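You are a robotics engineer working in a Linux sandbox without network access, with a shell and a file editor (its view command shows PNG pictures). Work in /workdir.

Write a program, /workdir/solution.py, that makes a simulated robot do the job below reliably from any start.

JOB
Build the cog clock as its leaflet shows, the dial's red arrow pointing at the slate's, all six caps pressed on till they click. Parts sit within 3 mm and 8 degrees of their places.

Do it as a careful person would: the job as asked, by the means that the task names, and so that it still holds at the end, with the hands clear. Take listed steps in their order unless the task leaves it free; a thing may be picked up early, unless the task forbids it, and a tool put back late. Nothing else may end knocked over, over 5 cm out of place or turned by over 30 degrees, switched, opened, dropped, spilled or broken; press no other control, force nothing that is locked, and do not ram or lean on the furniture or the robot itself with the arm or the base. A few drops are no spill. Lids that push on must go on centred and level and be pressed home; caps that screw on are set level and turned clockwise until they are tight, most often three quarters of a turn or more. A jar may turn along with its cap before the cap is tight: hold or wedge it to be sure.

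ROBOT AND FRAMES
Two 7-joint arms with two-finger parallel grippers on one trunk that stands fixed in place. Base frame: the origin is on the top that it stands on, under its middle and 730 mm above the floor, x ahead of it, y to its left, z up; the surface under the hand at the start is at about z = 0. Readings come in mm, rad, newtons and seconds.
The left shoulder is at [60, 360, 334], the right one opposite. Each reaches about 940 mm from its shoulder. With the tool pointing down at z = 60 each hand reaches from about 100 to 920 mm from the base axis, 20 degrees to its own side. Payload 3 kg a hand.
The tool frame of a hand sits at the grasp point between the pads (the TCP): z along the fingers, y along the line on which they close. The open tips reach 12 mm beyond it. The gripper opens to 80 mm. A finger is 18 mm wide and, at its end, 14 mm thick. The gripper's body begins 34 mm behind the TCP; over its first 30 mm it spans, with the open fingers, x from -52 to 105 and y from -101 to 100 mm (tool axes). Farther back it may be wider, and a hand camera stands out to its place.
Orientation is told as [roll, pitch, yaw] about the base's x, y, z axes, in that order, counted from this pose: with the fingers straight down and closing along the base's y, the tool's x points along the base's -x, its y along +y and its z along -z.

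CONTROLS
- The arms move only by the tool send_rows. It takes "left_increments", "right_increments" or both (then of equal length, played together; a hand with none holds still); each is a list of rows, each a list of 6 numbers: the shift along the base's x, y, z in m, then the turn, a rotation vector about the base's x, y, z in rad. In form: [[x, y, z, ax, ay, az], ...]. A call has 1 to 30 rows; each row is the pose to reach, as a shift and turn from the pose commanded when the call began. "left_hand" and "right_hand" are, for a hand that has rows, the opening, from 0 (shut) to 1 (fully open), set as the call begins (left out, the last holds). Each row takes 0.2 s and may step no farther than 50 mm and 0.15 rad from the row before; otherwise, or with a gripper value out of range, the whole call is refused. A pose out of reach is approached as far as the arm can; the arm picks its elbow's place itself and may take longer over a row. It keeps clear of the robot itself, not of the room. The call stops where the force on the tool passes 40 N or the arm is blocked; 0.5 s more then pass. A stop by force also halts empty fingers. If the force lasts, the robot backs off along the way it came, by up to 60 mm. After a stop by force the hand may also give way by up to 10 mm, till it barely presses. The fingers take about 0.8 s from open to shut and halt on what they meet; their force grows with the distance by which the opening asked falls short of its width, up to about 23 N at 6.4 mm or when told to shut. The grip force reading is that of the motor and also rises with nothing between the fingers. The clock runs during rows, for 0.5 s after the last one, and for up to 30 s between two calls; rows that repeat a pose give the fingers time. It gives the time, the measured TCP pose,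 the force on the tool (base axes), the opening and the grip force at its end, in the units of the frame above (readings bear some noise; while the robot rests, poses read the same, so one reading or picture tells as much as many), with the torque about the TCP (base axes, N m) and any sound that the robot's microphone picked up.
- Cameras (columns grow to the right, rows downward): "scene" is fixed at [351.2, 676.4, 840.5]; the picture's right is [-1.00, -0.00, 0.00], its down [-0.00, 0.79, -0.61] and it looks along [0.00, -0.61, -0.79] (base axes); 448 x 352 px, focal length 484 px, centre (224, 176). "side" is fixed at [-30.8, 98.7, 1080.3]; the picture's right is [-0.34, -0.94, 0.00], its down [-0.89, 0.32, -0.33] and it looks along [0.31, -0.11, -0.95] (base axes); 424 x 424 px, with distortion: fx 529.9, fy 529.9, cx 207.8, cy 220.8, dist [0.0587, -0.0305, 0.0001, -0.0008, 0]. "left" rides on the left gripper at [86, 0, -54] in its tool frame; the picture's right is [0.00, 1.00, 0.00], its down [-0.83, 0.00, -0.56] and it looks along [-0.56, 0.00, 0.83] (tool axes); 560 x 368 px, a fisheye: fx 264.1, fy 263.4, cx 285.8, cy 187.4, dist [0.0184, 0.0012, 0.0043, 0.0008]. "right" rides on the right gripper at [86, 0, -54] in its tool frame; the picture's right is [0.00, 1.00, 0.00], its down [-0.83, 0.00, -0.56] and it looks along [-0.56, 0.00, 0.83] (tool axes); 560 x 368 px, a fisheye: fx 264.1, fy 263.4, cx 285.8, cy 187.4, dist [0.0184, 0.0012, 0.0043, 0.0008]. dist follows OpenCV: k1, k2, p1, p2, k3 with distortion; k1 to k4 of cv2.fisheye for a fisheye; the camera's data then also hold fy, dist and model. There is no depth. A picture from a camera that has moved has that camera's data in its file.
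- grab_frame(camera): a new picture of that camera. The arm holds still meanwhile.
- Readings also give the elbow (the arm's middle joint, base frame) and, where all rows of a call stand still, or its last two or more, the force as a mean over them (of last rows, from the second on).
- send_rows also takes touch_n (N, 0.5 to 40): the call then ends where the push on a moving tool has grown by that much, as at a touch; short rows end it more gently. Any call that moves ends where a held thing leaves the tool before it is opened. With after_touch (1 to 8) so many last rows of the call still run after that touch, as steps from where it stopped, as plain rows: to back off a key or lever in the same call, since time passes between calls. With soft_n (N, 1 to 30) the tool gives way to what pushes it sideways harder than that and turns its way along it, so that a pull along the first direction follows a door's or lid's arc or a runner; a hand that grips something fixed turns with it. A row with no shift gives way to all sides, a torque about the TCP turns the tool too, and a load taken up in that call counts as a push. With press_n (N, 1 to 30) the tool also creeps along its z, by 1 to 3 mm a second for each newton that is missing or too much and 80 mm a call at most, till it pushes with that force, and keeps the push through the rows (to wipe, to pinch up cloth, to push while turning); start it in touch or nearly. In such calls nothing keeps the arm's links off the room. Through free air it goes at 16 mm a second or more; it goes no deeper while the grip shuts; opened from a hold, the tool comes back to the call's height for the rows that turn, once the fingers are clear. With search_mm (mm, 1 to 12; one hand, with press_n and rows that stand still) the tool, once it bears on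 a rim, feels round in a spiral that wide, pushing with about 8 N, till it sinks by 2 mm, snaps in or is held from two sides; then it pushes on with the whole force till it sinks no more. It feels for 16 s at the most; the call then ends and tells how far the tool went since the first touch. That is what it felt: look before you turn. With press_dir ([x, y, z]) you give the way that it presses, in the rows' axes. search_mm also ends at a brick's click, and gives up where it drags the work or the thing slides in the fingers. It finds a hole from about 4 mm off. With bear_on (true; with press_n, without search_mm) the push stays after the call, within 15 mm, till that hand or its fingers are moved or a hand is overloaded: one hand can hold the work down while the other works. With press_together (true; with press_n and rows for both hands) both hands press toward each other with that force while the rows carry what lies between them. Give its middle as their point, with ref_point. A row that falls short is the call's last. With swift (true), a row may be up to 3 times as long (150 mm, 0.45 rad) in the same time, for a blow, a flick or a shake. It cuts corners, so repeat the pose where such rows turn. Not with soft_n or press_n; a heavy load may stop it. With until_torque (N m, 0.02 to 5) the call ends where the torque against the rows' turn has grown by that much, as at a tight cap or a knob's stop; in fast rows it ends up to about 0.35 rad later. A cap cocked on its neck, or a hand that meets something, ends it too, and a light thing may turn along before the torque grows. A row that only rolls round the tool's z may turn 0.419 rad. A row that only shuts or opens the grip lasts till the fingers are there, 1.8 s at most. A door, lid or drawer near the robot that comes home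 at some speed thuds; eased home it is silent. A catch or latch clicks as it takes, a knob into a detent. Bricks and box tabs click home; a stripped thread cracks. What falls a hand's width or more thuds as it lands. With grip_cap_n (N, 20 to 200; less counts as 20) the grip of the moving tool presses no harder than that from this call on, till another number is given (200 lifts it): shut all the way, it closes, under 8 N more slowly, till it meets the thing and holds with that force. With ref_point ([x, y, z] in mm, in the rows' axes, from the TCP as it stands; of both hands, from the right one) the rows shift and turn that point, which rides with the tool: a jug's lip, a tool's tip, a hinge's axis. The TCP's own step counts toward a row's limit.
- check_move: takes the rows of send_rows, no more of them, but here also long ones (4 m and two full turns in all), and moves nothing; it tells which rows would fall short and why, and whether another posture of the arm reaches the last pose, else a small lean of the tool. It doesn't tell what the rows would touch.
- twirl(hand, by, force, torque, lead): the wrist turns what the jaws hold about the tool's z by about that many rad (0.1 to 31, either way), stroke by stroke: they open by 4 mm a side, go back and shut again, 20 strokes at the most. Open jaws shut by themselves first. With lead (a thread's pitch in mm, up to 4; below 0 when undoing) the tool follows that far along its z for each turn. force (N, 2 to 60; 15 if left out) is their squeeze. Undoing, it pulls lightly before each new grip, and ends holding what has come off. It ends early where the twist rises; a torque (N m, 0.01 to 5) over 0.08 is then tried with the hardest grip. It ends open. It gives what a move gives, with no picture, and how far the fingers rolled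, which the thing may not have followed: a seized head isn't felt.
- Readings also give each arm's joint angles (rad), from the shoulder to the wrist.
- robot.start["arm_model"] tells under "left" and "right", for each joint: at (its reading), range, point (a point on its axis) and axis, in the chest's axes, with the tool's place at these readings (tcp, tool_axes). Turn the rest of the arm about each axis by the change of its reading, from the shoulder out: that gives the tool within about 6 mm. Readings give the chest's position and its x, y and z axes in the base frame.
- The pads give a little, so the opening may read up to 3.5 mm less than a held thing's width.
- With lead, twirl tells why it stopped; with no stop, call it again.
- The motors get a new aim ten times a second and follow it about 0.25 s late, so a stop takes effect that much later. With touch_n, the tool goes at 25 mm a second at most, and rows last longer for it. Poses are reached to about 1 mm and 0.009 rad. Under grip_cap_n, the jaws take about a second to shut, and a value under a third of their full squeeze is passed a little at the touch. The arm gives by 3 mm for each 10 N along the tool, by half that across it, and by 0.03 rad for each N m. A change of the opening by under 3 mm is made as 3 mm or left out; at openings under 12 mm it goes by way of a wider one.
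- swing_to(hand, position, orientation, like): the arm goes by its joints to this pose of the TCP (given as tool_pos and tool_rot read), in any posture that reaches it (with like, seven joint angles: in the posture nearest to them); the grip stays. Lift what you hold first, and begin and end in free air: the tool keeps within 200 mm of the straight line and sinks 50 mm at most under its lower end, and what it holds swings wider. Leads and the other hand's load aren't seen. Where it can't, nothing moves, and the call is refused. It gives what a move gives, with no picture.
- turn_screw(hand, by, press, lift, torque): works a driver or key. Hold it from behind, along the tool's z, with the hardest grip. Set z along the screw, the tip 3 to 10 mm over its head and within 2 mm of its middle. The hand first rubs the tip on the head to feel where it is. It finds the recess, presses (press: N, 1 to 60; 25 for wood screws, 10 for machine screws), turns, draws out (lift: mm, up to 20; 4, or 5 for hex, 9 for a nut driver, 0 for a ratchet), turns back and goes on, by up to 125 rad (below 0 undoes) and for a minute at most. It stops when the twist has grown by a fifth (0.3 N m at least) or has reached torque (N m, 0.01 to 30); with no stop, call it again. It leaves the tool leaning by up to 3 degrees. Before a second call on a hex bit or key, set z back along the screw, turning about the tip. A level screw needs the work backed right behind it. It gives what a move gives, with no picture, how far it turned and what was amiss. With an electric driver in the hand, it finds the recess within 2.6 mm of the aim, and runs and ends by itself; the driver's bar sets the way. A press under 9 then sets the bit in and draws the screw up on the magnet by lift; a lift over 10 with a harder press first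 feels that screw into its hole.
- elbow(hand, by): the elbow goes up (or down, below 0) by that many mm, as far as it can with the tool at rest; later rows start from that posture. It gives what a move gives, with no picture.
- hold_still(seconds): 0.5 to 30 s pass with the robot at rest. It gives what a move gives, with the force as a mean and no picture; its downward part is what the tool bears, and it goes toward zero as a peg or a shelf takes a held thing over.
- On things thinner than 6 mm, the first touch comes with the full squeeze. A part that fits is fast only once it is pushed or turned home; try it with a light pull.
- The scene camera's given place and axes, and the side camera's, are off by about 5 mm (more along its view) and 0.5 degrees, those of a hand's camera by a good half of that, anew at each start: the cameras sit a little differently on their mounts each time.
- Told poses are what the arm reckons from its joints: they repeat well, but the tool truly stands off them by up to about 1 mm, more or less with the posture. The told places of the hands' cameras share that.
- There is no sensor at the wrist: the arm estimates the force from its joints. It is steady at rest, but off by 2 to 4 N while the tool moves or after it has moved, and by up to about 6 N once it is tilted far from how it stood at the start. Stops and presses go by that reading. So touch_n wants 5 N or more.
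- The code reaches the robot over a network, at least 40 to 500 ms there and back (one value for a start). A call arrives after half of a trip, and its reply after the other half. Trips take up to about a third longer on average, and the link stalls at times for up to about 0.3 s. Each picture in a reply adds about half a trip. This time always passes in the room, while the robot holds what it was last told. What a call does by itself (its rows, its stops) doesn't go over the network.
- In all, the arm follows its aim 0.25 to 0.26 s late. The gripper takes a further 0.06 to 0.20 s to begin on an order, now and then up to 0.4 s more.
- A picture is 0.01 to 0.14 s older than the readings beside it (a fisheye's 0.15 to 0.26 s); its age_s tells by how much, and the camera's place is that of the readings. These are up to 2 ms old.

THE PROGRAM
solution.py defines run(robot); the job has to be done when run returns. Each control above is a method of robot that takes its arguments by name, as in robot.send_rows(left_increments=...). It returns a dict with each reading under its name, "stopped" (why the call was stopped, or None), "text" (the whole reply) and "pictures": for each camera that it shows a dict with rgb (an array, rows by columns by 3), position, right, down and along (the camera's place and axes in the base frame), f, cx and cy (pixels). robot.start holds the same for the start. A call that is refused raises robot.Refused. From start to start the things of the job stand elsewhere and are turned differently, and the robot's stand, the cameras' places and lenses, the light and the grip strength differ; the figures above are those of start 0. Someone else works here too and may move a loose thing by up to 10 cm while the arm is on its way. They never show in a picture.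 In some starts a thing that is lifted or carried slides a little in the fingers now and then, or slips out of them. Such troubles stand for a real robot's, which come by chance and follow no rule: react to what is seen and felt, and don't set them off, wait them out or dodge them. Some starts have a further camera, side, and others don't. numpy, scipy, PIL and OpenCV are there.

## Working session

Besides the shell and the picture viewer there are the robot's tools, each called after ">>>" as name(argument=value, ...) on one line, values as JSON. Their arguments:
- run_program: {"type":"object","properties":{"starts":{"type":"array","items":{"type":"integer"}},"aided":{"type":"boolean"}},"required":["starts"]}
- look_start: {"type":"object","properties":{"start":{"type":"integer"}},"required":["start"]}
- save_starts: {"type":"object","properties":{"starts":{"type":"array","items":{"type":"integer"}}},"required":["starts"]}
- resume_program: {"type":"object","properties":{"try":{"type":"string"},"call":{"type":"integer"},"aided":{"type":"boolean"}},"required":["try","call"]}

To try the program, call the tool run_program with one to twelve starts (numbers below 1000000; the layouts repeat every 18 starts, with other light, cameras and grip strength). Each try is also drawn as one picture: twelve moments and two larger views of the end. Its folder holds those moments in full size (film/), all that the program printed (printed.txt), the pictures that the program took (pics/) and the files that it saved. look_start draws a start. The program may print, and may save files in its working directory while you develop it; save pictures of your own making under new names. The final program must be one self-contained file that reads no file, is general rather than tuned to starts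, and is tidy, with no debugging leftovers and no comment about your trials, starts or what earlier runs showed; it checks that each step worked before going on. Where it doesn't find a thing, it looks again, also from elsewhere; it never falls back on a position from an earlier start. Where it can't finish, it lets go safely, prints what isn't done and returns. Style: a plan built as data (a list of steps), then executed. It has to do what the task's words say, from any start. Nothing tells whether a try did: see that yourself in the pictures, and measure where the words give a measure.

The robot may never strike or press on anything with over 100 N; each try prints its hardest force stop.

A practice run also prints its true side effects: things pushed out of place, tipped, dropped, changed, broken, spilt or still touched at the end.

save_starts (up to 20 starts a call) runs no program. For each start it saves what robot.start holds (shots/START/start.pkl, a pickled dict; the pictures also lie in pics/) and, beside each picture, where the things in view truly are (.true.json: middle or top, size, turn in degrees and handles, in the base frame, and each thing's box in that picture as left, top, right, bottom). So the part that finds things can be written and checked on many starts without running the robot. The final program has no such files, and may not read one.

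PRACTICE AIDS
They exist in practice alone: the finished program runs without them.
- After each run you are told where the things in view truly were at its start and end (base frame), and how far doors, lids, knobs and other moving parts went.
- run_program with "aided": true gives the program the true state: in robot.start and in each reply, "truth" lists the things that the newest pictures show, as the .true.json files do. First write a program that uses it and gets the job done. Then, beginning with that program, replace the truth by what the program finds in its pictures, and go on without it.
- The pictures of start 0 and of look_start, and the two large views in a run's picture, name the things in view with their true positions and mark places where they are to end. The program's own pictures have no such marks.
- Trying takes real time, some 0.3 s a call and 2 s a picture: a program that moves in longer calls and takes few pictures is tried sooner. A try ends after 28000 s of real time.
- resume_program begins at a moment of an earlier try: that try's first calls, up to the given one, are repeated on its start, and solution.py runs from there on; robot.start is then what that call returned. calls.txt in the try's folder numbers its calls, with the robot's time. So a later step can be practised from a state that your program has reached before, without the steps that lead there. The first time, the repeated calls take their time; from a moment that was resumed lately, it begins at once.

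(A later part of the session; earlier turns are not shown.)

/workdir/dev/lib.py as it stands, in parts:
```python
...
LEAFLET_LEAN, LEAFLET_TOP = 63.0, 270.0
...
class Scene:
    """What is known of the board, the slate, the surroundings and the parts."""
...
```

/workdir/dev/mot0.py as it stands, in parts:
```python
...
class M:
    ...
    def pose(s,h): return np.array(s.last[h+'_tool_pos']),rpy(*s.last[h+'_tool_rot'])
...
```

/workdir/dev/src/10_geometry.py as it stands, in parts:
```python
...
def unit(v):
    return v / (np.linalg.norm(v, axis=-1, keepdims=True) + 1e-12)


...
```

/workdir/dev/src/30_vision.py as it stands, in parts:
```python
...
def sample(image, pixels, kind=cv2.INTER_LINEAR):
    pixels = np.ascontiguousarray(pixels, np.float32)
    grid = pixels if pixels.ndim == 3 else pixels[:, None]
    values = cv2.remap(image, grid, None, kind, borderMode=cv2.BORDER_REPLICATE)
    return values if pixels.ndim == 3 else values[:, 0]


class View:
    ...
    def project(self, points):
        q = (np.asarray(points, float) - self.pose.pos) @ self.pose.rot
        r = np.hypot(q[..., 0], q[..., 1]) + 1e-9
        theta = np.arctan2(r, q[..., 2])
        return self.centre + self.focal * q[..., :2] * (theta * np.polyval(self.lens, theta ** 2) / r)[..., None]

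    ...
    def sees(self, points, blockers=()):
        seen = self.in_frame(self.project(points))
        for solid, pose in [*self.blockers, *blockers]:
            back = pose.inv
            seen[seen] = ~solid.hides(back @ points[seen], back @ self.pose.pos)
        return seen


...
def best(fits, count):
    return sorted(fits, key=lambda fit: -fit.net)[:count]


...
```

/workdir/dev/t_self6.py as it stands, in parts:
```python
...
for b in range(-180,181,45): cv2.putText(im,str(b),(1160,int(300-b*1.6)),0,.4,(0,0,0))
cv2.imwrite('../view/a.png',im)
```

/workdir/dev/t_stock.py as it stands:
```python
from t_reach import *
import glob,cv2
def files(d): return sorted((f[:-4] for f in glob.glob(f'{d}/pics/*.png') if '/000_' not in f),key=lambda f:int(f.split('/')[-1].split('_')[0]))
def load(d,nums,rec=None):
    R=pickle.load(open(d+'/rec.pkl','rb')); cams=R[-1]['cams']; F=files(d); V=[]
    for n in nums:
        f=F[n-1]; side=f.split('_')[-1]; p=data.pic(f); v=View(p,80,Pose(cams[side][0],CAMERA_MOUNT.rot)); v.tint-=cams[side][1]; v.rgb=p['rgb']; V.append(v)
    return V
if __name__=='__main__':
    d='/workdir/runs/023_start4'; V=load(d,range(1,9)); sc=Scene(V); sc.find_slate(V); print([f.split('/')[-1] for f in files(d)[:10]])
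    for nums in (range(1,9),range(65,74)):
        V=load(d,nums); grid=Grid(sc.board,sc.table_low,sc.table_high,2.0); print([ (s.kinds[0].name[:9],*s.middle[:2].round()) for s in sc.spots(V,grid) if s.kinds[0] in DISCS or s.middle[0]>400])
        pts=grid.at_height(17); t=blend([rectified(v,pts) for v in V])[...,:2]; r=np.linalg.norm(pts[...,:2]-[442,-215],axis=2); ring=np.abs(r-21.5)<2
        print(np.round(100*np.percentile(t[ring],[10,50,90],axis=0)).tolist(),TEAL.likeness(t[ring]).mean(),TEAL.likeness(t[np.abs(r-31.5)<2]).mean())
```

```bash
cd /workdir && python dev/brief.py 037_start35,037_start57,037_start98,037_start117 | cut -c1-260 | grep -v "^ take.*None  0s" | head -130; for s in 35 43 57 83 98 117; do echo $s snaps $(grep -c "heard: snap'" runs/037_start$s/log.txt) $(grep -o "heard: [a-z ,]*" runs/037_start$s/log.txt | sort | uniq -c); done
```

```text
== 037_start35
[4 big steel wheel lower right]  stock 36 18 slate [315.0 -51.9 24.0] -90.1
[75 big brass wheel upper left]  examine 90 p16 [420.2 236.4 17.0] 10 -> None 1s
 stock 136 18 slate [315.0 -51.7 24.0] -90.1
[180 tall spacer centre]  take 191 tall spacer 96 None  0s
(1 checks) take 199 tall spacer 3904 None  30s
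(1 checks) take 208 tall spacer 3755 None  7s
 push 208 tall spacer [96.7 255.3 15.0] False 0s
 examine 224 p34 [145.5 240.6 16.0] 10 -> (short spacer [148.4 241.6 17.4] tilt 5) 3s
 take 236 short spacer 2475 (left 14.7 hub [-6.4 -0.0 10.0] tilt 50 yaw -58 j [0.2 0.1 2.9]) p35 sh0.71 d[-0.2 -0.1] 11s
 aside 241 [378.3 238.2 17.1] tilt 1
(1 checks) take 249 tall spacer 3904 None  30s
(1 checks) take 257 tall spacer 3755 None  6s
 push 257 tall spacer [96.7 255.3 15.0] False 0s
 take 286 cap 2592 (left 14.7 hub [-6.5 0.0 10.0] tilt 50 yaw -42 j [0.2 0.0 2.8]) p38 sh0.82 d[-0.0 0.5] 11s
 aside 293 [398.9 398.3 6.0] tilt 0
(6 checks)  NEAR POST left [110.9 139.1 42.4 109.0 36.8 72.2 -7.4 16.5] 6.1 [1.1 0.3 0.2 2.8 -0.1 1.0 0.0]
  NEAR POST left [94.8 124.8 50.2 114.3 24.0 75.1 -5.9 16.4] 5.1 [1.1 0.3 0.2 2.8 -0.2 1.0 0.1]
  NEAR POST left [93.8 123.8 50.6 114.6 23.3 75.3 -5.7 15.8] 5.2 [1.1 0.3 0.2 2.8 -0.2 1.0 0.1]
  NEAR POST left [93.9 123.3 49.5 113.4 23.4 74.0 -7.4 15.4] 3.9 [1.1 0.3 0.2 2.8 -0.2 1.0 0.1]
  NEAR POST left [79.5 111.7 55.7 115.6 35.0 72.3 -11.7 40.2] 8.4 [1.1 0.4 0.2 2.9 -0.2 0.9 0.1]
  NEAR POST left [79.5 111.7 55.7 115.6 35.0 72.3 -11.7 40.0] 8.3 [1.1 0.4 0.2 2.9 -0.2 0.9 0.1]
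  NEAR POST left [91.9 123.1 51.1 112.8 34.7 71.3 -11.4 39.7] 8.2 [1.1 0.3 0.2 2.9 -0.2 0.9 0.1]
 take 318 tall spacer 3904 (left 14.7 hub [0.3 -0.0 10.0] tilt 56 yaw -81 j [0.3 0.2 2.9]) p39 sh0.66 d[-0.0 -0.8] 27s
 aside 324 [398.8 478.4 15.5] tilt 4
[357 middle spacer upper right] [391 short spacer left] [433 short spacer right] [470 teal wheel right] [512 copper wheel left] [554 small brass wheel upper right] [596 cap lower right] [639 cap upper left]   seated 688 1.5
[696 cap left]   seated 732 1.5
[748 cap right]   seated 793 4.4
[813 cap upper right]  take 834 cap 24 None  0s
 take 846 cap 1243 (right 14.7 hub [-8.2 -0.0 11.2] tilt 46 yaw 22 j [0.2 0.1 3.0]) p99 sh0.86 d[-0.1 -0.2] 7s
 aside 853 [375.8 -501.7 6.0] tilt 0
  seated 887 1.6
[895 dial centre] [942 hour hand centre]  take 975 hour hand 88 None  0s
 take 988 hour hand 3767 (right 13.7 hub [-8.1 0.0 10.4] tilt 53 yaw -18 j [0.2 -0.3 2.9]) p114 sh0.66 d[-0.2 0.5] 12s
 aside 994 [355.7 -521.6 4.9] tilt 1
[1023 minute hand centre]   entry 1050 False nudgebrink (0 0) [0.5 0.3] at [0.8 0.3] depth 1.7 left
[1062 cap centre]  take 1077 cap 96 None  0s
  NEAR POST right [149.4 110.3 67.9 46.2 35.1 29.4 72.4 24.0] -4.1 [1.0 0.3 0.2 2.8 0.7 1.0 0.1]
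  NEAR POST right [134.9 95.2 75.0 50.3 23.3 30.0 72.8 25.5] -3.9 [1.0 0.3 0.2 2.8 0.7 0.9 0.1]
  NEAR POST right [134.7 95.2 74.6 49.8 23.1 29.3 72.2 25.3] -3.9 [1.0 0.3 0.2 2.8 0.7 0.9 0.1]
  NEAR POST right [135.8 96.8 72.7 48.2 23.8 28.0 71.4 25.4] -4.3 [1.0 0.3 0.2 2.8 0.7 0.9 0.1]
  NEAR POST right [139.9 107.9 54.1 28.4 33.6 6.9 49.9 36.2] -0.7 [1.0 0.3 0.3 2.9 0.8 0.9 0.1]
 take 1090 cap 4320 (right 14.7 hub [-7.8 -0.0 11.5] tilt 56 yaw 24 j [0.3 0.3 2.9]) p126 sh0.82 d[-0.4 -0.2] 14s
 aside 1096 [355.9 -521.1 6.6] tilt 4
END 1137 p131 t 1538 cpu 238
== 037_start57
[4 big steel wheel lower right]  stock 36 18 slate [365.8 -0.9 24.0] -90.0
[73 big brass wheel upper left] [117 tall spacer centre]  take 132 tall spacer 96 None  0s
 take 145 tall spacer 1620 (left 14.6 hub [-6.4 0.0 15.5] tilt 53 yaw 9 j [0.2 0.0 2.9]) p22 sh0.77 d[-0.2 0.4] 17s
 aside 151 [371.0 467.0 15.1] tilt 1
[178 middle spacer upper right]  examine 189 p29 [303.9 397.9 5.0] 10 -> None 1s
 stock 233 15 slate [366.1 -1.2 24.0] -90.0
[272 short spacer left] [332 short spacer right] [393 teal wheel right]   # 422 send_rows {} [388.4 -179.3 71.8] F [-1.0 0.1 0.0] w 0.0 the held thing left the tool
  TROUBLE the teal wheel slipped out of the fingers
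[458 copper wheel left] [506 small brass wheel upper right] [548 cap lower right]   seated 599 1.6
[607 cap upper left]   seated 646 1.8
[654 cap left]   # 684 send_rows {} [314.2 123.7 90.4] F [-0.9 0.1 -0.5] w 0.0 the held thing left the tool
  TROUBLE the cap slipped out of the fingers
  seated 721 2.4
[737 cap right]   seated 781 1.5
[789 cap upper right] [841 dial centre] [887 hour hand centre] [913 minute hand centre]   load 930 p114 firm sh0.21 net-23 d[-0.9 -0.1 -0.0] r[0.1 -1.1] tilt 0 | -7
[939 cap centre]   TROUBLE the fingers met something on their way to the cap
  NEAR POST left [36.8 75.4 17.1 52.2 0.1 4.4 45.9 61.4] 13.2 [1.3 0.6 0.2 2.2 0.8 0.4 0.9]
  NEAR POST left [36.8 75.4 17.1 52.2 0.1 4.4 45.9 61.4] 13.1 [1.3 0.6 0.2 2.2 0.8 0.4 0.9]
  NEAR POST left [52.4 70.6 14.3 54.1 2.9 27.3 52.3 61.1] 12.2 [1.3 0.5 0.2 2.3 0.8 0.5 0.9]
  seated 1017 2.0
END 1038 p124 t 1332 cpu 114
== 037_start98
[4 big steel wheel lower right]  stock 36 20 slate [372.3 19.2 24.0] -88.0
[71 big brass wheel upper left] [114 tall spacer centre] [153 middle spacer upper right] [204 short spacer left]  examine 238 p33 [162.2 271.6 17.0] 10 -> (short spacer [159.2 273.0 17.5] tilt 4) 3s
 take 250 short spacer 2748 (left 15.0 hub [-6.0 0.0 12.2] tilt 53 yaw -40 j [0.2 0.0 2.9]) p34 sh0.75 d[-0.3 -0.1] 10s
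 aside 257 [363.0 518.7 5.5] tilt 4
[294 short spacer right]  take 328 short spacer 48 None  0s
 take 340 short spacer 2229 (left 14.6 hub [-5.8 -0.0 9.9] tilt 53 yaw 45 j [0.3 0.0 2.8]) p44 sh0.80 d[0.2 0.4] 8s
 aside 345 [323.1 558.7 5.2] tilt 1
  # 367 send_rows {} [417.3 480.0 90.1] F [-1.3 0.8 -1.0] w 0.0 the held thing left the tool
  TROUBLE the short spacer slipped out of the fingers
 examine 380 p49 [415.6 479.6 5.2] 40 -> None 2s
 stock 423 14 slate [372.4 19.4 24.0] -87.9
  # 481 send_rows {} [455.9 43.3 130.5] F [-0.4 1.5 -0.6] w 0.0 the held thing left the tool [heard: thud]
  TROUBLE the short spacer slipped out of the fingers
 examine 494 p67 [451.0 47.2 29.2] 40 -> (short spacer [461.7 85.1 20.0] tilt 90) 10s
  pre-grasp p68 sh0.24 d[-0.3 0.0]
  TROUBLE the short spacer does not show where it was
 examine 514 p70 [461.7 85.1 20.0] 10 -> (short spacer [461.4 85.2 20.0] tilt 90) 2s
 aside 538 [401.8 -181.2 20.0] tilt 90
 examine 549 p73 [401.8 -181.2 20.0] 30 -> (short spacer [400.6 -181.1 20.0] tilt 90) 1s
 aside 570 [401.9 -221.2 17.5] tilt 4
[612 teal wheel right] [653 copper wheel left] [699 small brass wheel upper right] [741 cap lower right]   seated 776 1.9
[789 cap upper left]   seated 827 1.9
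[847 cap left]   # 870 swing_to REFUSED it found no way there; nothing moved
  # 871 swing_to REFUSED it found no way there; nothing moved
  # 872 swing_to REFUSED it found no way there; nothing moved
  seated 892 2.2
[908 cap right]  take 923 cap 96 None  0s
  NEAR POST left [107.0 144.3 56.2 104.1 34.0 99.1 67.5 28.0] 3.7 [1.1 0.3 0.1 2.9 0.6 0.9 0.0]
  NEAR POST left [107.1 143.9 55.3 103.2 33.9 99.0 66.3 28.0] 3.8 [1.2 0.3 0.1 2.9 0.6 0.9 0.0]
 take 936 cap 4260 (left 15.0 hub [-5.6 -0.0 9.8] tilt 50 yaw -37 j [0.2 0.1 2.9]) p114 sh0.81 d[0.4 -0.3] 14s
 aside 943 [362.4 238.6 18.0] tilt 0
[986 cap upper right] [1038 dial centre] [1084 hour hand centre]  take 1084 hour hand 88 None  0s
  NEAR POST right [158.8 129.3 52.8 24.7 39.8 4.0 28.0 29.3] 34.4 [1.2 0.2 0.1 2.9 0.3 0.9 0.0]
  NEAR POST right [139.0 109.8 38.8 16.9 34.9 2.2 27.8 28.5] 24.2 [1.2 0.2 0.1 2.9 0.3 0.9 0.0]
  NEAR POST right [139.0 109.8 39.0 17.4 34.7 2.9 27.5 29.4] 24.2 [1.2 0.2 0.1 2.9 0.3 0.9 0.0]
  NEAR POST right [139.4 109.8 38.8 16.4 35.1 1.5 29.2 27.9] 23.8 [1.2 0.2 0.1 2.9 0.3 0.9 0.0]
 take 1102 hour hand 3875 (right 13.9 hub [-7.5 0.0 11.7] tilt 50 yaw 58 j [0.2 0.1 2.9]) p130 sh0.70 d[-0.4 -0.0] 12s
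 aside 1109 [361.9 -200.7 16.5] tilt 0
[1146 minute hand centre] [1172 cap centre]  take 1182 cap 96 None  0s
(2 checks)  NEAR POST left [176.1 119.2 69.8 38.6 60.8 20.1 -0.2 53.7] 16.3 [2.1 0.2 0.0 2.9 -0.2 0.8 0.0]
  NEAR POST left [176.4 119.4 70.0 38.7 60.7 20.0 -0.3 53.7] 16.4 [2.1 0.2 0.0 2.9 -0.2 0.8 0.0]
  NEAR POST left [175.7 118.5 69.1 38.0 59.4 19.2 -1.0 52.2] 15.0 [2.1 0.2 0.1 2.9 -0.2 0.8 -0.0]
 take 1202 cap 4320 (left 15.0 hub [-6.4 -0.0 10.5] tilt 46 yaw -131 j [0.2 0.1 3.0]) p141 sh0.79 d[-1.0 -1.2] 15s
  # 1205 swing_to REFUSED it found no way there; nothing moved
 aside 1213 [383.2 238.7 18.0] tilt 0
  seated 1244 1.8
END 1258 p146 t 1618 cpu 171
== 037_start117
[4 big steel wheel lower right]  stock 36 18 slate [314.1 -1.1 24.0] -90.0
[75 big brass wheel upper left] [125 tall spacer centre] [176 middle spacer upper right]  take 201 middle spacer 78 None  1s
(3 checks) take 219 middle spacer 967 (right 14.8 hub [6.5 0.0 17.4] tilt 30 yaw 116 j [0.7 0.6 2.1]) p27 sh0.47 d[-1.5 0.3] 9s
 aside 225 [377.4 270.4 22.0] tilt 0
[265 short spacer left]  examine 280 p34 [113.2 41.5 5.0] 10 -> (hour hand [120.2 38.0 4.5] tilt 180) 3s
[325 short spacer right] [376 teal wheel right] [417 copper wheel left] [462 small brass wheel upper right] [503 cap lower right] [553 cap upper left]   NEAR POST left [36.9 56.6 4.8 61.2 7.7 23.6 69.5 66.3] 2.6 [1.4 0.5 0.1 2.2 0.6 0.7 0.6]
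  NEAR POST left [37.3 55.9 4.4 61.4 8.0 24.4 69.9 66.8] 1.7 [1.4 0.5 0.1 2.2 0.6 0.6 0.6]
  NEAR POST left [52.2 60.8 -0.6 59.6 8.0 42.5 69.8 66.5] 1.1 [1.5 0.5 0.0 2.2 0.6 0.7 0.6]
[604 cap left]   NEAR POST right [68.9 55.5 16.9 0.4 27.5 67.3 68.6 74.0] 20.1 [1.4 0.5 0.1 2.2 0.7 0.6 0.8]
  TROUBLE the fingers met something on their way to the cap
  NEAR POST right [72.0 58.3 18.1 -1.3 28.6 66.6 73.3 74.2] 20.4 [1.4 0.4 0.1 2.2 0.7 0.6 0.8]
  NEAR POST right [70.4 57.4 15.9 -1.7 25.5 64.7 68.3 68.8] 17.6 [1.4 0.5 0.1 2.2 0.8 0.6 0.8]
  NEAR POST right [64.3 48.0 17.3 3.8 24.1 67.7 59.1 69.2] 17.6 [1.4 0.5 0.1 2.2 0.8 0.6 0.8]
  NEAR POST right [64.3 48.0 17.2 3.5 24.0 67.1 58.4 68.5] 17.5 [1.4 0.5 0.1 2.2 0.8 0.6 0.8]
35 snaps 6 6 heard: snap
43 snaps 6 6 heard: snap
57 snaps 6 6 heard: snap
83 snaps 6 6 heard: snap
98 snaps 6 6 heard: snap 1 heard: thud
117 snaps 6 6 heard: snap
```

View /workdir/runs/037_start117/film.png

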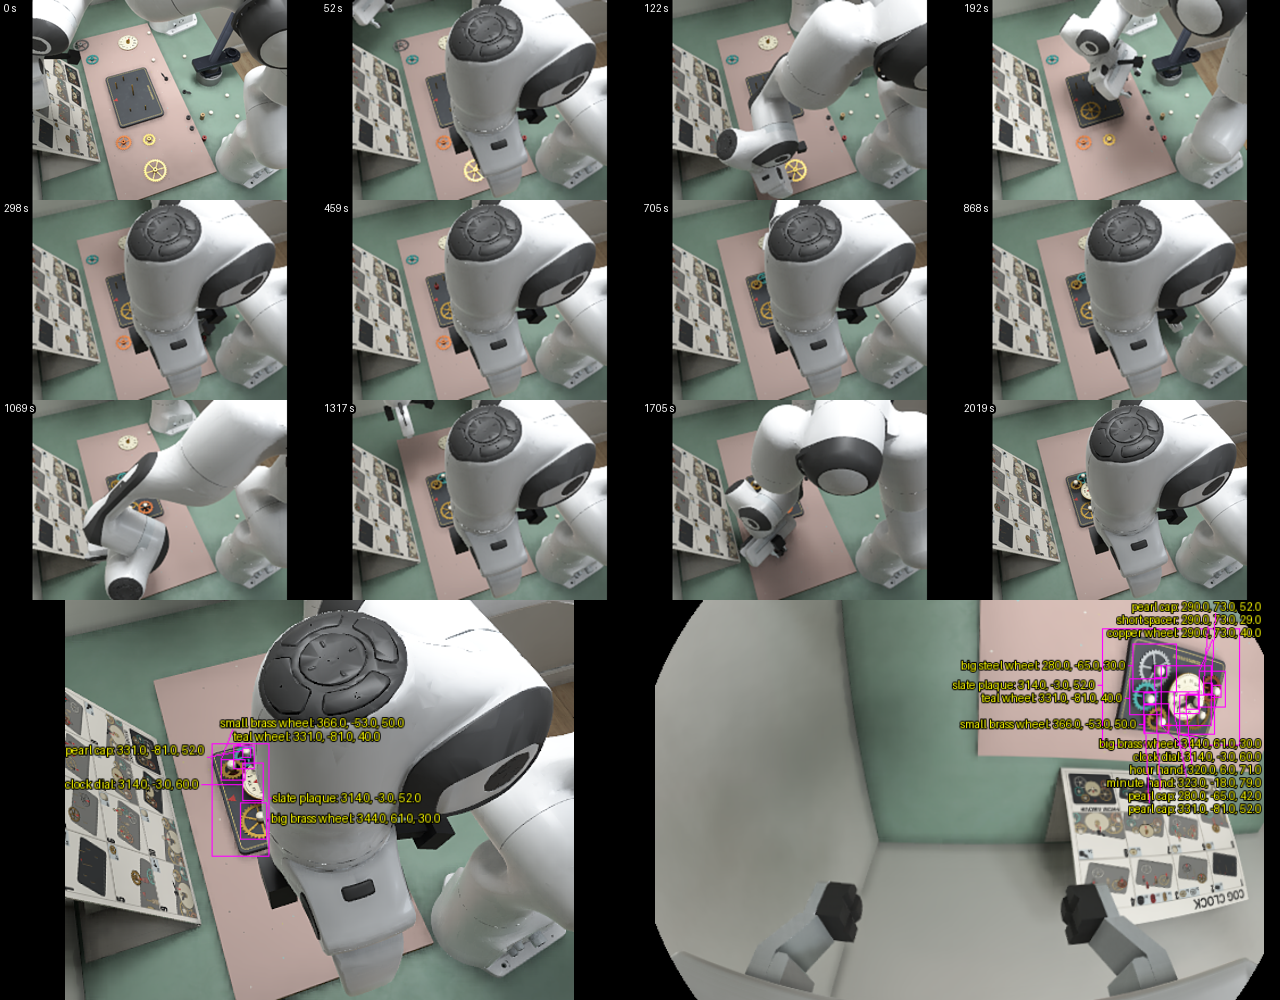

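```bash
cd /workdir && python - <<'EOF'
import cv2,numpy as np,glob
ims=[]
for s in (35,43,57,83,98,117):
    f=sorted(glob.glob(f'runs/037_start{s}/pics/000_scene.png')+glob.glob(f'runs/037_start{s}/film/*'))
    if s==35: print([x.split('/',2)[2] for x in f][:16])
    im=cv2.imread(f'runs/037_start{s}/pics/000_scene.png') if glob.glob(f'runs/037_start{s}/pics/000_scene.png') else cv2.imread(f[0])
    h,w=im.shape[:2]; c=im[int(h*.2):int(h*.9),:int(w*.33)]
    c=cv2.rotate(cv2.resize(c,(400,660),interpolation=cv2.INTER_CUBIC),cv2.ROTATE_90_CLOCKWISE); cv2.putText(c,str(s),(5,20),0,0.7,(0,0,255),2); ims.append(c)
cv2.imwrite('view/a.png',np.vstack([np.hstack(ims[:2]),np.hstack(ims[2:4]),np.hstack(ims[4:])]))
EOF
python dev/brief.py 037_start117 600 | grep -v "NEAR POST" | cut -c1-170 | sed -n 1,75p
```

```text
['film/00_0s.png', 'film/01_47s.png', 'film/02_87s.png', 'film/03_142s.png', 'film/04_202s.png', 'film/05_385s.png', 'film/06_541s.png', 'film/07_779s.png', 'film/08_912s.png', 'film/09_1124s.png', 'film/10_1315s.png', 'film/11_1538s.png', 'pics/000_scene.png']
== 037_start117
STEP 604 cap left t 836 cpu 56
 examine 615 p71 [60.1 158.4 5.0] 10 -> (cap [62.7 157.7 6.0] tilt 0) 1s
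  TROUBLE the fingers met something on their way to the cap
 examine 649 p74 [62.7 157.7 6.0] 10 -> (cap [62.7 157.9 6.0] tilt 0) 1s
 take 667 cap 96 (right 14.8 hub [-0.5 0.0 11.6] tilt 25 yaw -4 j [0.5 0.1 2.2]) p75 sh0.74 d[0.1 0.3] 1s
STEP 695 cap right t 956 cpu 60
 examine 705 p80 [-31.8 109.3 5.0] 10 -> (cap [-29.4 110.0 6.0] tilt 0) 1s
 take 711 cap 96 None  0s
(3 checks) take 729 cap 4320 (left 14.8 hub [-7.7 -0.0 12.0] tilt 56 yaw 152 j [0.3 0.0 2.9]) p81 sh0.63 d[0.2 0.5] 47s
  # 732 swing_to REFUSED it found no way there; nothing moved
  # 733 swing_to REFUSED it found no way there; nothing moved
  # 734 swing_to REFUSED it found no way there; nothing moved
  # 735 swing_to REFUSED it found no way there; nothing moved
  # 736 swing_to REFUSED it found no way there; nothing moved
  # 737 swing_to REFUSED it found no way there; nothing moved
  # 738 swing_to REFUSED it found no way there; nothing moved
  # 739 swing_to REFUSED it found no way there; nothing moved
  # 740 swing_to REFUSED it found no way there; nothing moved
 aside 748 [357.0 190.5 18.6] tilt 5
 examine 763 p83 [357.0 190.5 18.6] 12 -> (cap [356.9 189.5 18.1] tilt 1) 1s
 take 775 cap 96 (left 14.8 hub [-0.3 0.0 10.5] tilt 13 yaw 147 j [0.2 0.0 2.7]) p84 sh0.55 d[0.2 0.0] 0s
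  seated 787 1.6
STEP 796 cap upper right t 1130 cpu 118
 examine 815 p88 [150.0 -302.5 17.0] 10 -> (cap [154.1 -301.1 18.0] tilt 0) 2s
 take 815 cap 96 None  0s
(10 checks)  TROUBLE the fingers met something on their way to the cap
 examine 879 p91 [154.1 -301.1 18.0] 10 -> (cap [154.0 -300.9 18.0] tilt 0) 1s
 take 879 cap 96 None  0s
(63 checks) take 1030 cap 2760 None  21s
(22 checks) take 1086 cap 2650 None  8s
 push 1086 cap [154.0 -300.9 18.0] False 0s
 examine 1102 p93 [258.5 -279.8 17.0] 10 -> (dial [258.5 -278.9 18.0] tilt 0) 2s
 take 1110 dial 288 (right 14.8 hub [-7.9 -0.0 11.5] tilt 50 yaw 64 j [0.2 -0.1 2.7]) p94 sh0.57 d[0.1 0.5] 10s
 aside 1115 [356.8 -229.4 18.1] tilt 0
 take 1115 cap 96 None  0s
 take 1128 cap 2760 (right 14.8 hub [-7.7 0.0 12.8] tilt 56 yaw 31 j [0.3 0.0 2.9]) p95 sh0.59 d[-0.3 -0.3] 13s
 aside 1134 [376.4 -449.6 6.6] tilt 4
 examine 1145 p97 [376.4 -449.6 6.6] 12 -> (cap [376.0 -450.0 6.0] tilt 0) 1s
 take 1153 cap 96 (right 14.8 hub [-0.1 -0.0 11.1] tilt 25 yaw 60 j [0.2 -0.1 2.7]) p98 sh0.69 d[-0.2 -0.1] 0s
STEP 1173 dial centre t 1486 cpu 194
 examine 1188 p102 [356.8 -229.4 18.1] 12 -> (dial [355.5 -229.6 18.0] tilt 0) 2s
 take 1200 dial 72 (right 14.8 hub [-0.4 -0.0 12.6] tilt 12 yaw 32 j [0.1 -0.0 2.8]) p103 sh0.63 d[-0.2 -0.5] 1s
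STEP 1214 hour hand centre t 1544 cpu 199
 take 1214 hour hand 0 None  0s
 take 1232 hour hand 266 (left 13.7 hub [-8.0 -0.0 11.6] tilt 30 yaw -24 j [0.2 0.1 2.7]) p106 sh0.57 d[0.1 -0.1] 7s
 aside 1238 [376.7 209.8 16.5] tilt 180
 examine 1249 p108 [376.7 209.8 16.5] 30 -> (hour hand [376.1 208.7 16.5] tilt 180) 2s
 take 1249 hour hand 0 None  0s
 take 1261 hour hand 112 (left 13.7 hub [-7.8 0.0 11.7] tilt 40 yaw 105 j [0.2 0.0 2.8]) p109 sh0.58 d[-0.2 0.1] 3s
 aside 1268 [357.2 230.3 20.4] tilt 107
 examine 1283 p111 [357.2 230.3 20.4] 30 -> (hour hand [344.6 223.1 20.6] tilt 90) 2s
 take 1283 hour hand 0 None  0s
 take 1295 hour hand 18 (left 14.1 hub [0.3 -0.0 11.4] tilt 53 yaw 107 j [0.2 0.0 2.9]) p112 sh0.47 d[-0.4 0.0] 1s
 aside 1304 [356.6 230.3 17.0] tilt 4
 examine 1319 p114 [356.6 230.3 17.0] 12 -> (hour hand [355.8 230.6 16.5] tilt 0) 2s
 take 1327 hour hand 88 (left 13.7 hub [-0.9 0.0 12.6] tilt 25 yaw 53 j [0.2 0.0 2.8]) p115 sh0.72 d[0.2 0.0] 0s
STEP 1341 minute hand centre t 1766 cpu 219
 examine 1362 p119 [168.8 -39.1 17.0] 10 -> (minute hand [168.5 -37.5 16.5] tilt 0) 3s
 take 1379 minute hand 82 (left 13.7 hub [0.0 -0.0 12.4] tilt 12 yaw 148 j [0.3 0.2 2.6]) p120 sh0.64 d[0.7 0.3] 1s
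STEP 1393 cap centre t 1839 cpu 223
 examine 1410 p124 [-25.5 205.8 5.0] 10 -> (cap [-22.7 204.8 6.0] tilt 0) 1s
 take 1410 cap 96 None  0s
(7 checks) take 1443 cap 4320 (left 14.8 hub [-2.7 0.0 12.3] tilt 40 yaw -150 j [0.1 0.0 2.9]) p125 sh0.73 d[-0.1 0.1] 16s
  # 1446 swing_to REFUSED it found no way there; nothing moved
  # 1447 swing_to REFUSED it found no way there; nothing moved
  # 1448 swing_to REFUSED it found no way there; nothing moved
  # 1449 swing_to REFUSED it found no way there; nothing moved
  # 1450 swing_to REFUSED it found no way there; nothing moved
  # 1451 swing_to REFUSED it found no way there; nothing moved
  # 1452 swing_to REFUSED it found no way there; nothing moved
  # 1453 swing_to REFUSED it found no way there; nothing moved
  # 1454 swing_to REFUSED it found no way there; nothing moved
  # 1455 swing_to REFUSED it found no way there; nothing moved
  # 1456 swing_to REFUSED it found no way there; nothing moved
```

View /workdir/view/a.png

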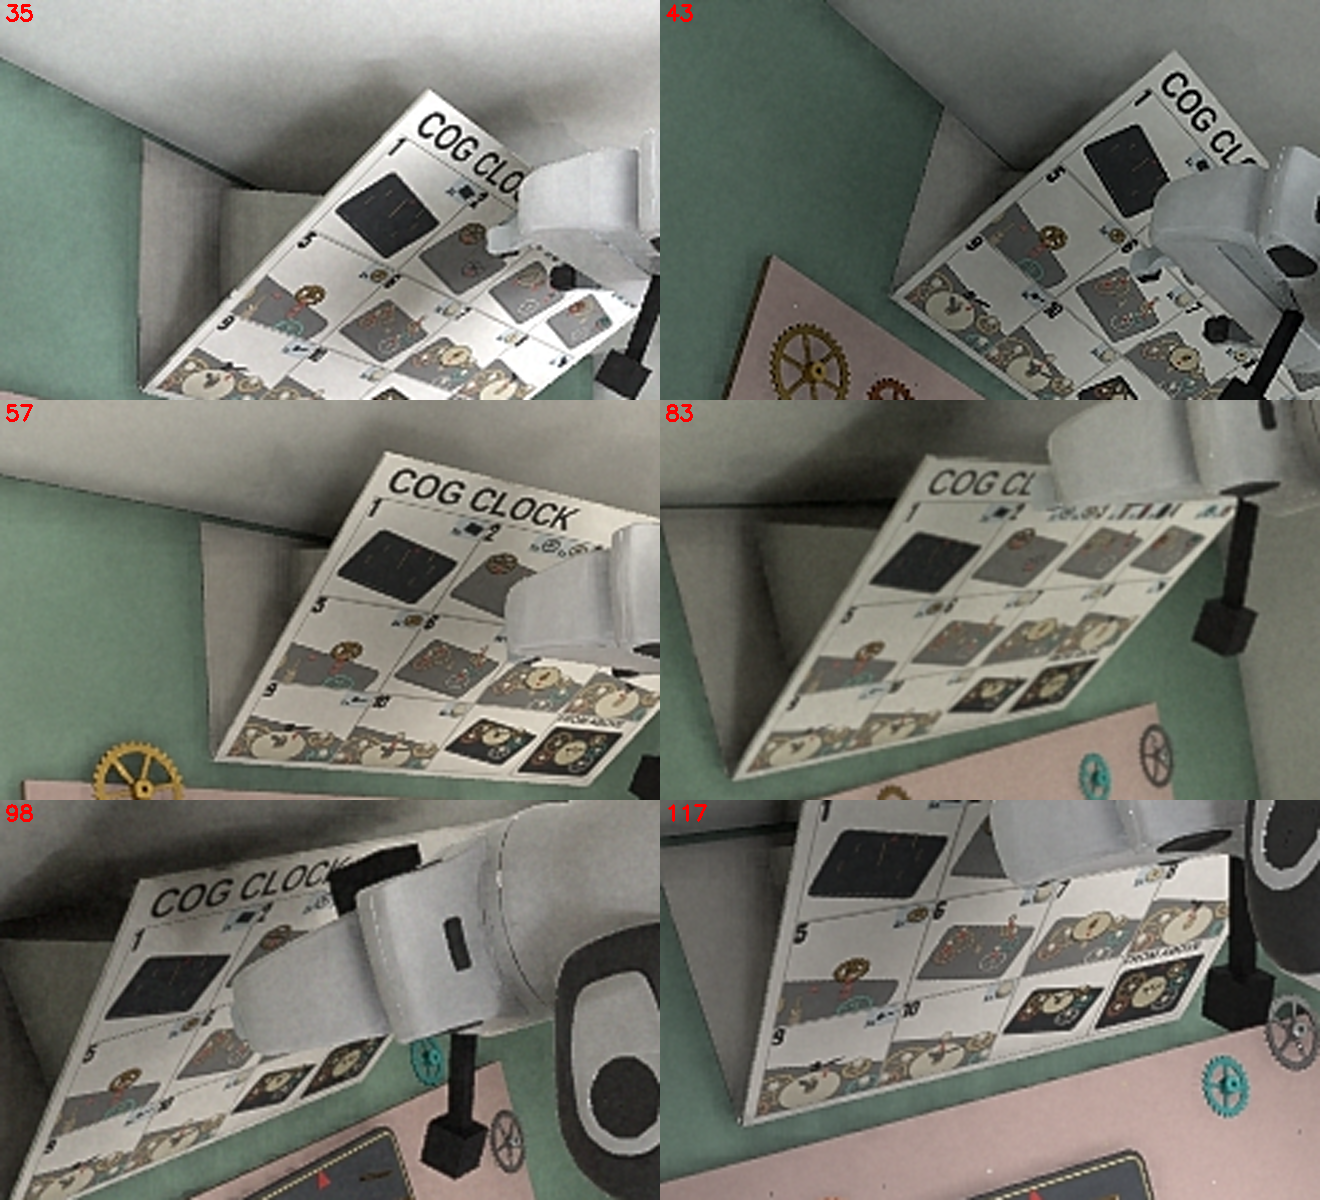

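```bash
cd /workdir/dev && timeout 500 python - <<'EOF'
from t_stock import *
ims=[]
for s in (35,43,57,83,98,117):
    d=f'/workdir/runs/037_start{s}'; V=load(d,range(1,10)); sc=Scene(V); lo,hi=sc.leaflet_span
    a=np.radians(LEAFLET_LEAN); u,v=np.meshgrid(np.arange(lo+125,lo-5,-0.3),np.arange(105,0,-0.3))
    pts=sc.leaflet@np.dstack([v*np.cos(a),u,v*np.sin(a)]); mid=pts[175,216]; best=None
    for n in range(1,len(files(d))+1):
        w=load(d,[n])[0]; seen=w.sees(pts[60:300:40,80:380:40].reshape(-1,3)).mean(); e=w.pose.pos-mid
        q=seen**6*abs(unit(e)@(sc.leaflet.rot@[-np.sin(a),0,np.cos(a)]))/np.linalg.norm(e)**2
        if best is None or q>best[0]: best=(q,w)
    w=best[1]; im=cv2.cvtColor(sample(np.asarray(w.rgb),w.project(pts),cv2.INTER_CUBIC),cv2.COLOR_RGB2BGR); im=cv2.normalize(im,None,0,255,cv2.NORM_MINMAX)
    cv2.putText(im,str(s),(5,20),0,0.7,(0,0,255),2); ims.append(cv2.resize(im,(430,350)))
cv2.imwrite('/workdir/view/a.png',np.vstack([np.hstack(ims[:3]),np.hstack(ims[3:])]))
EOF
```

```text
(no output)
```

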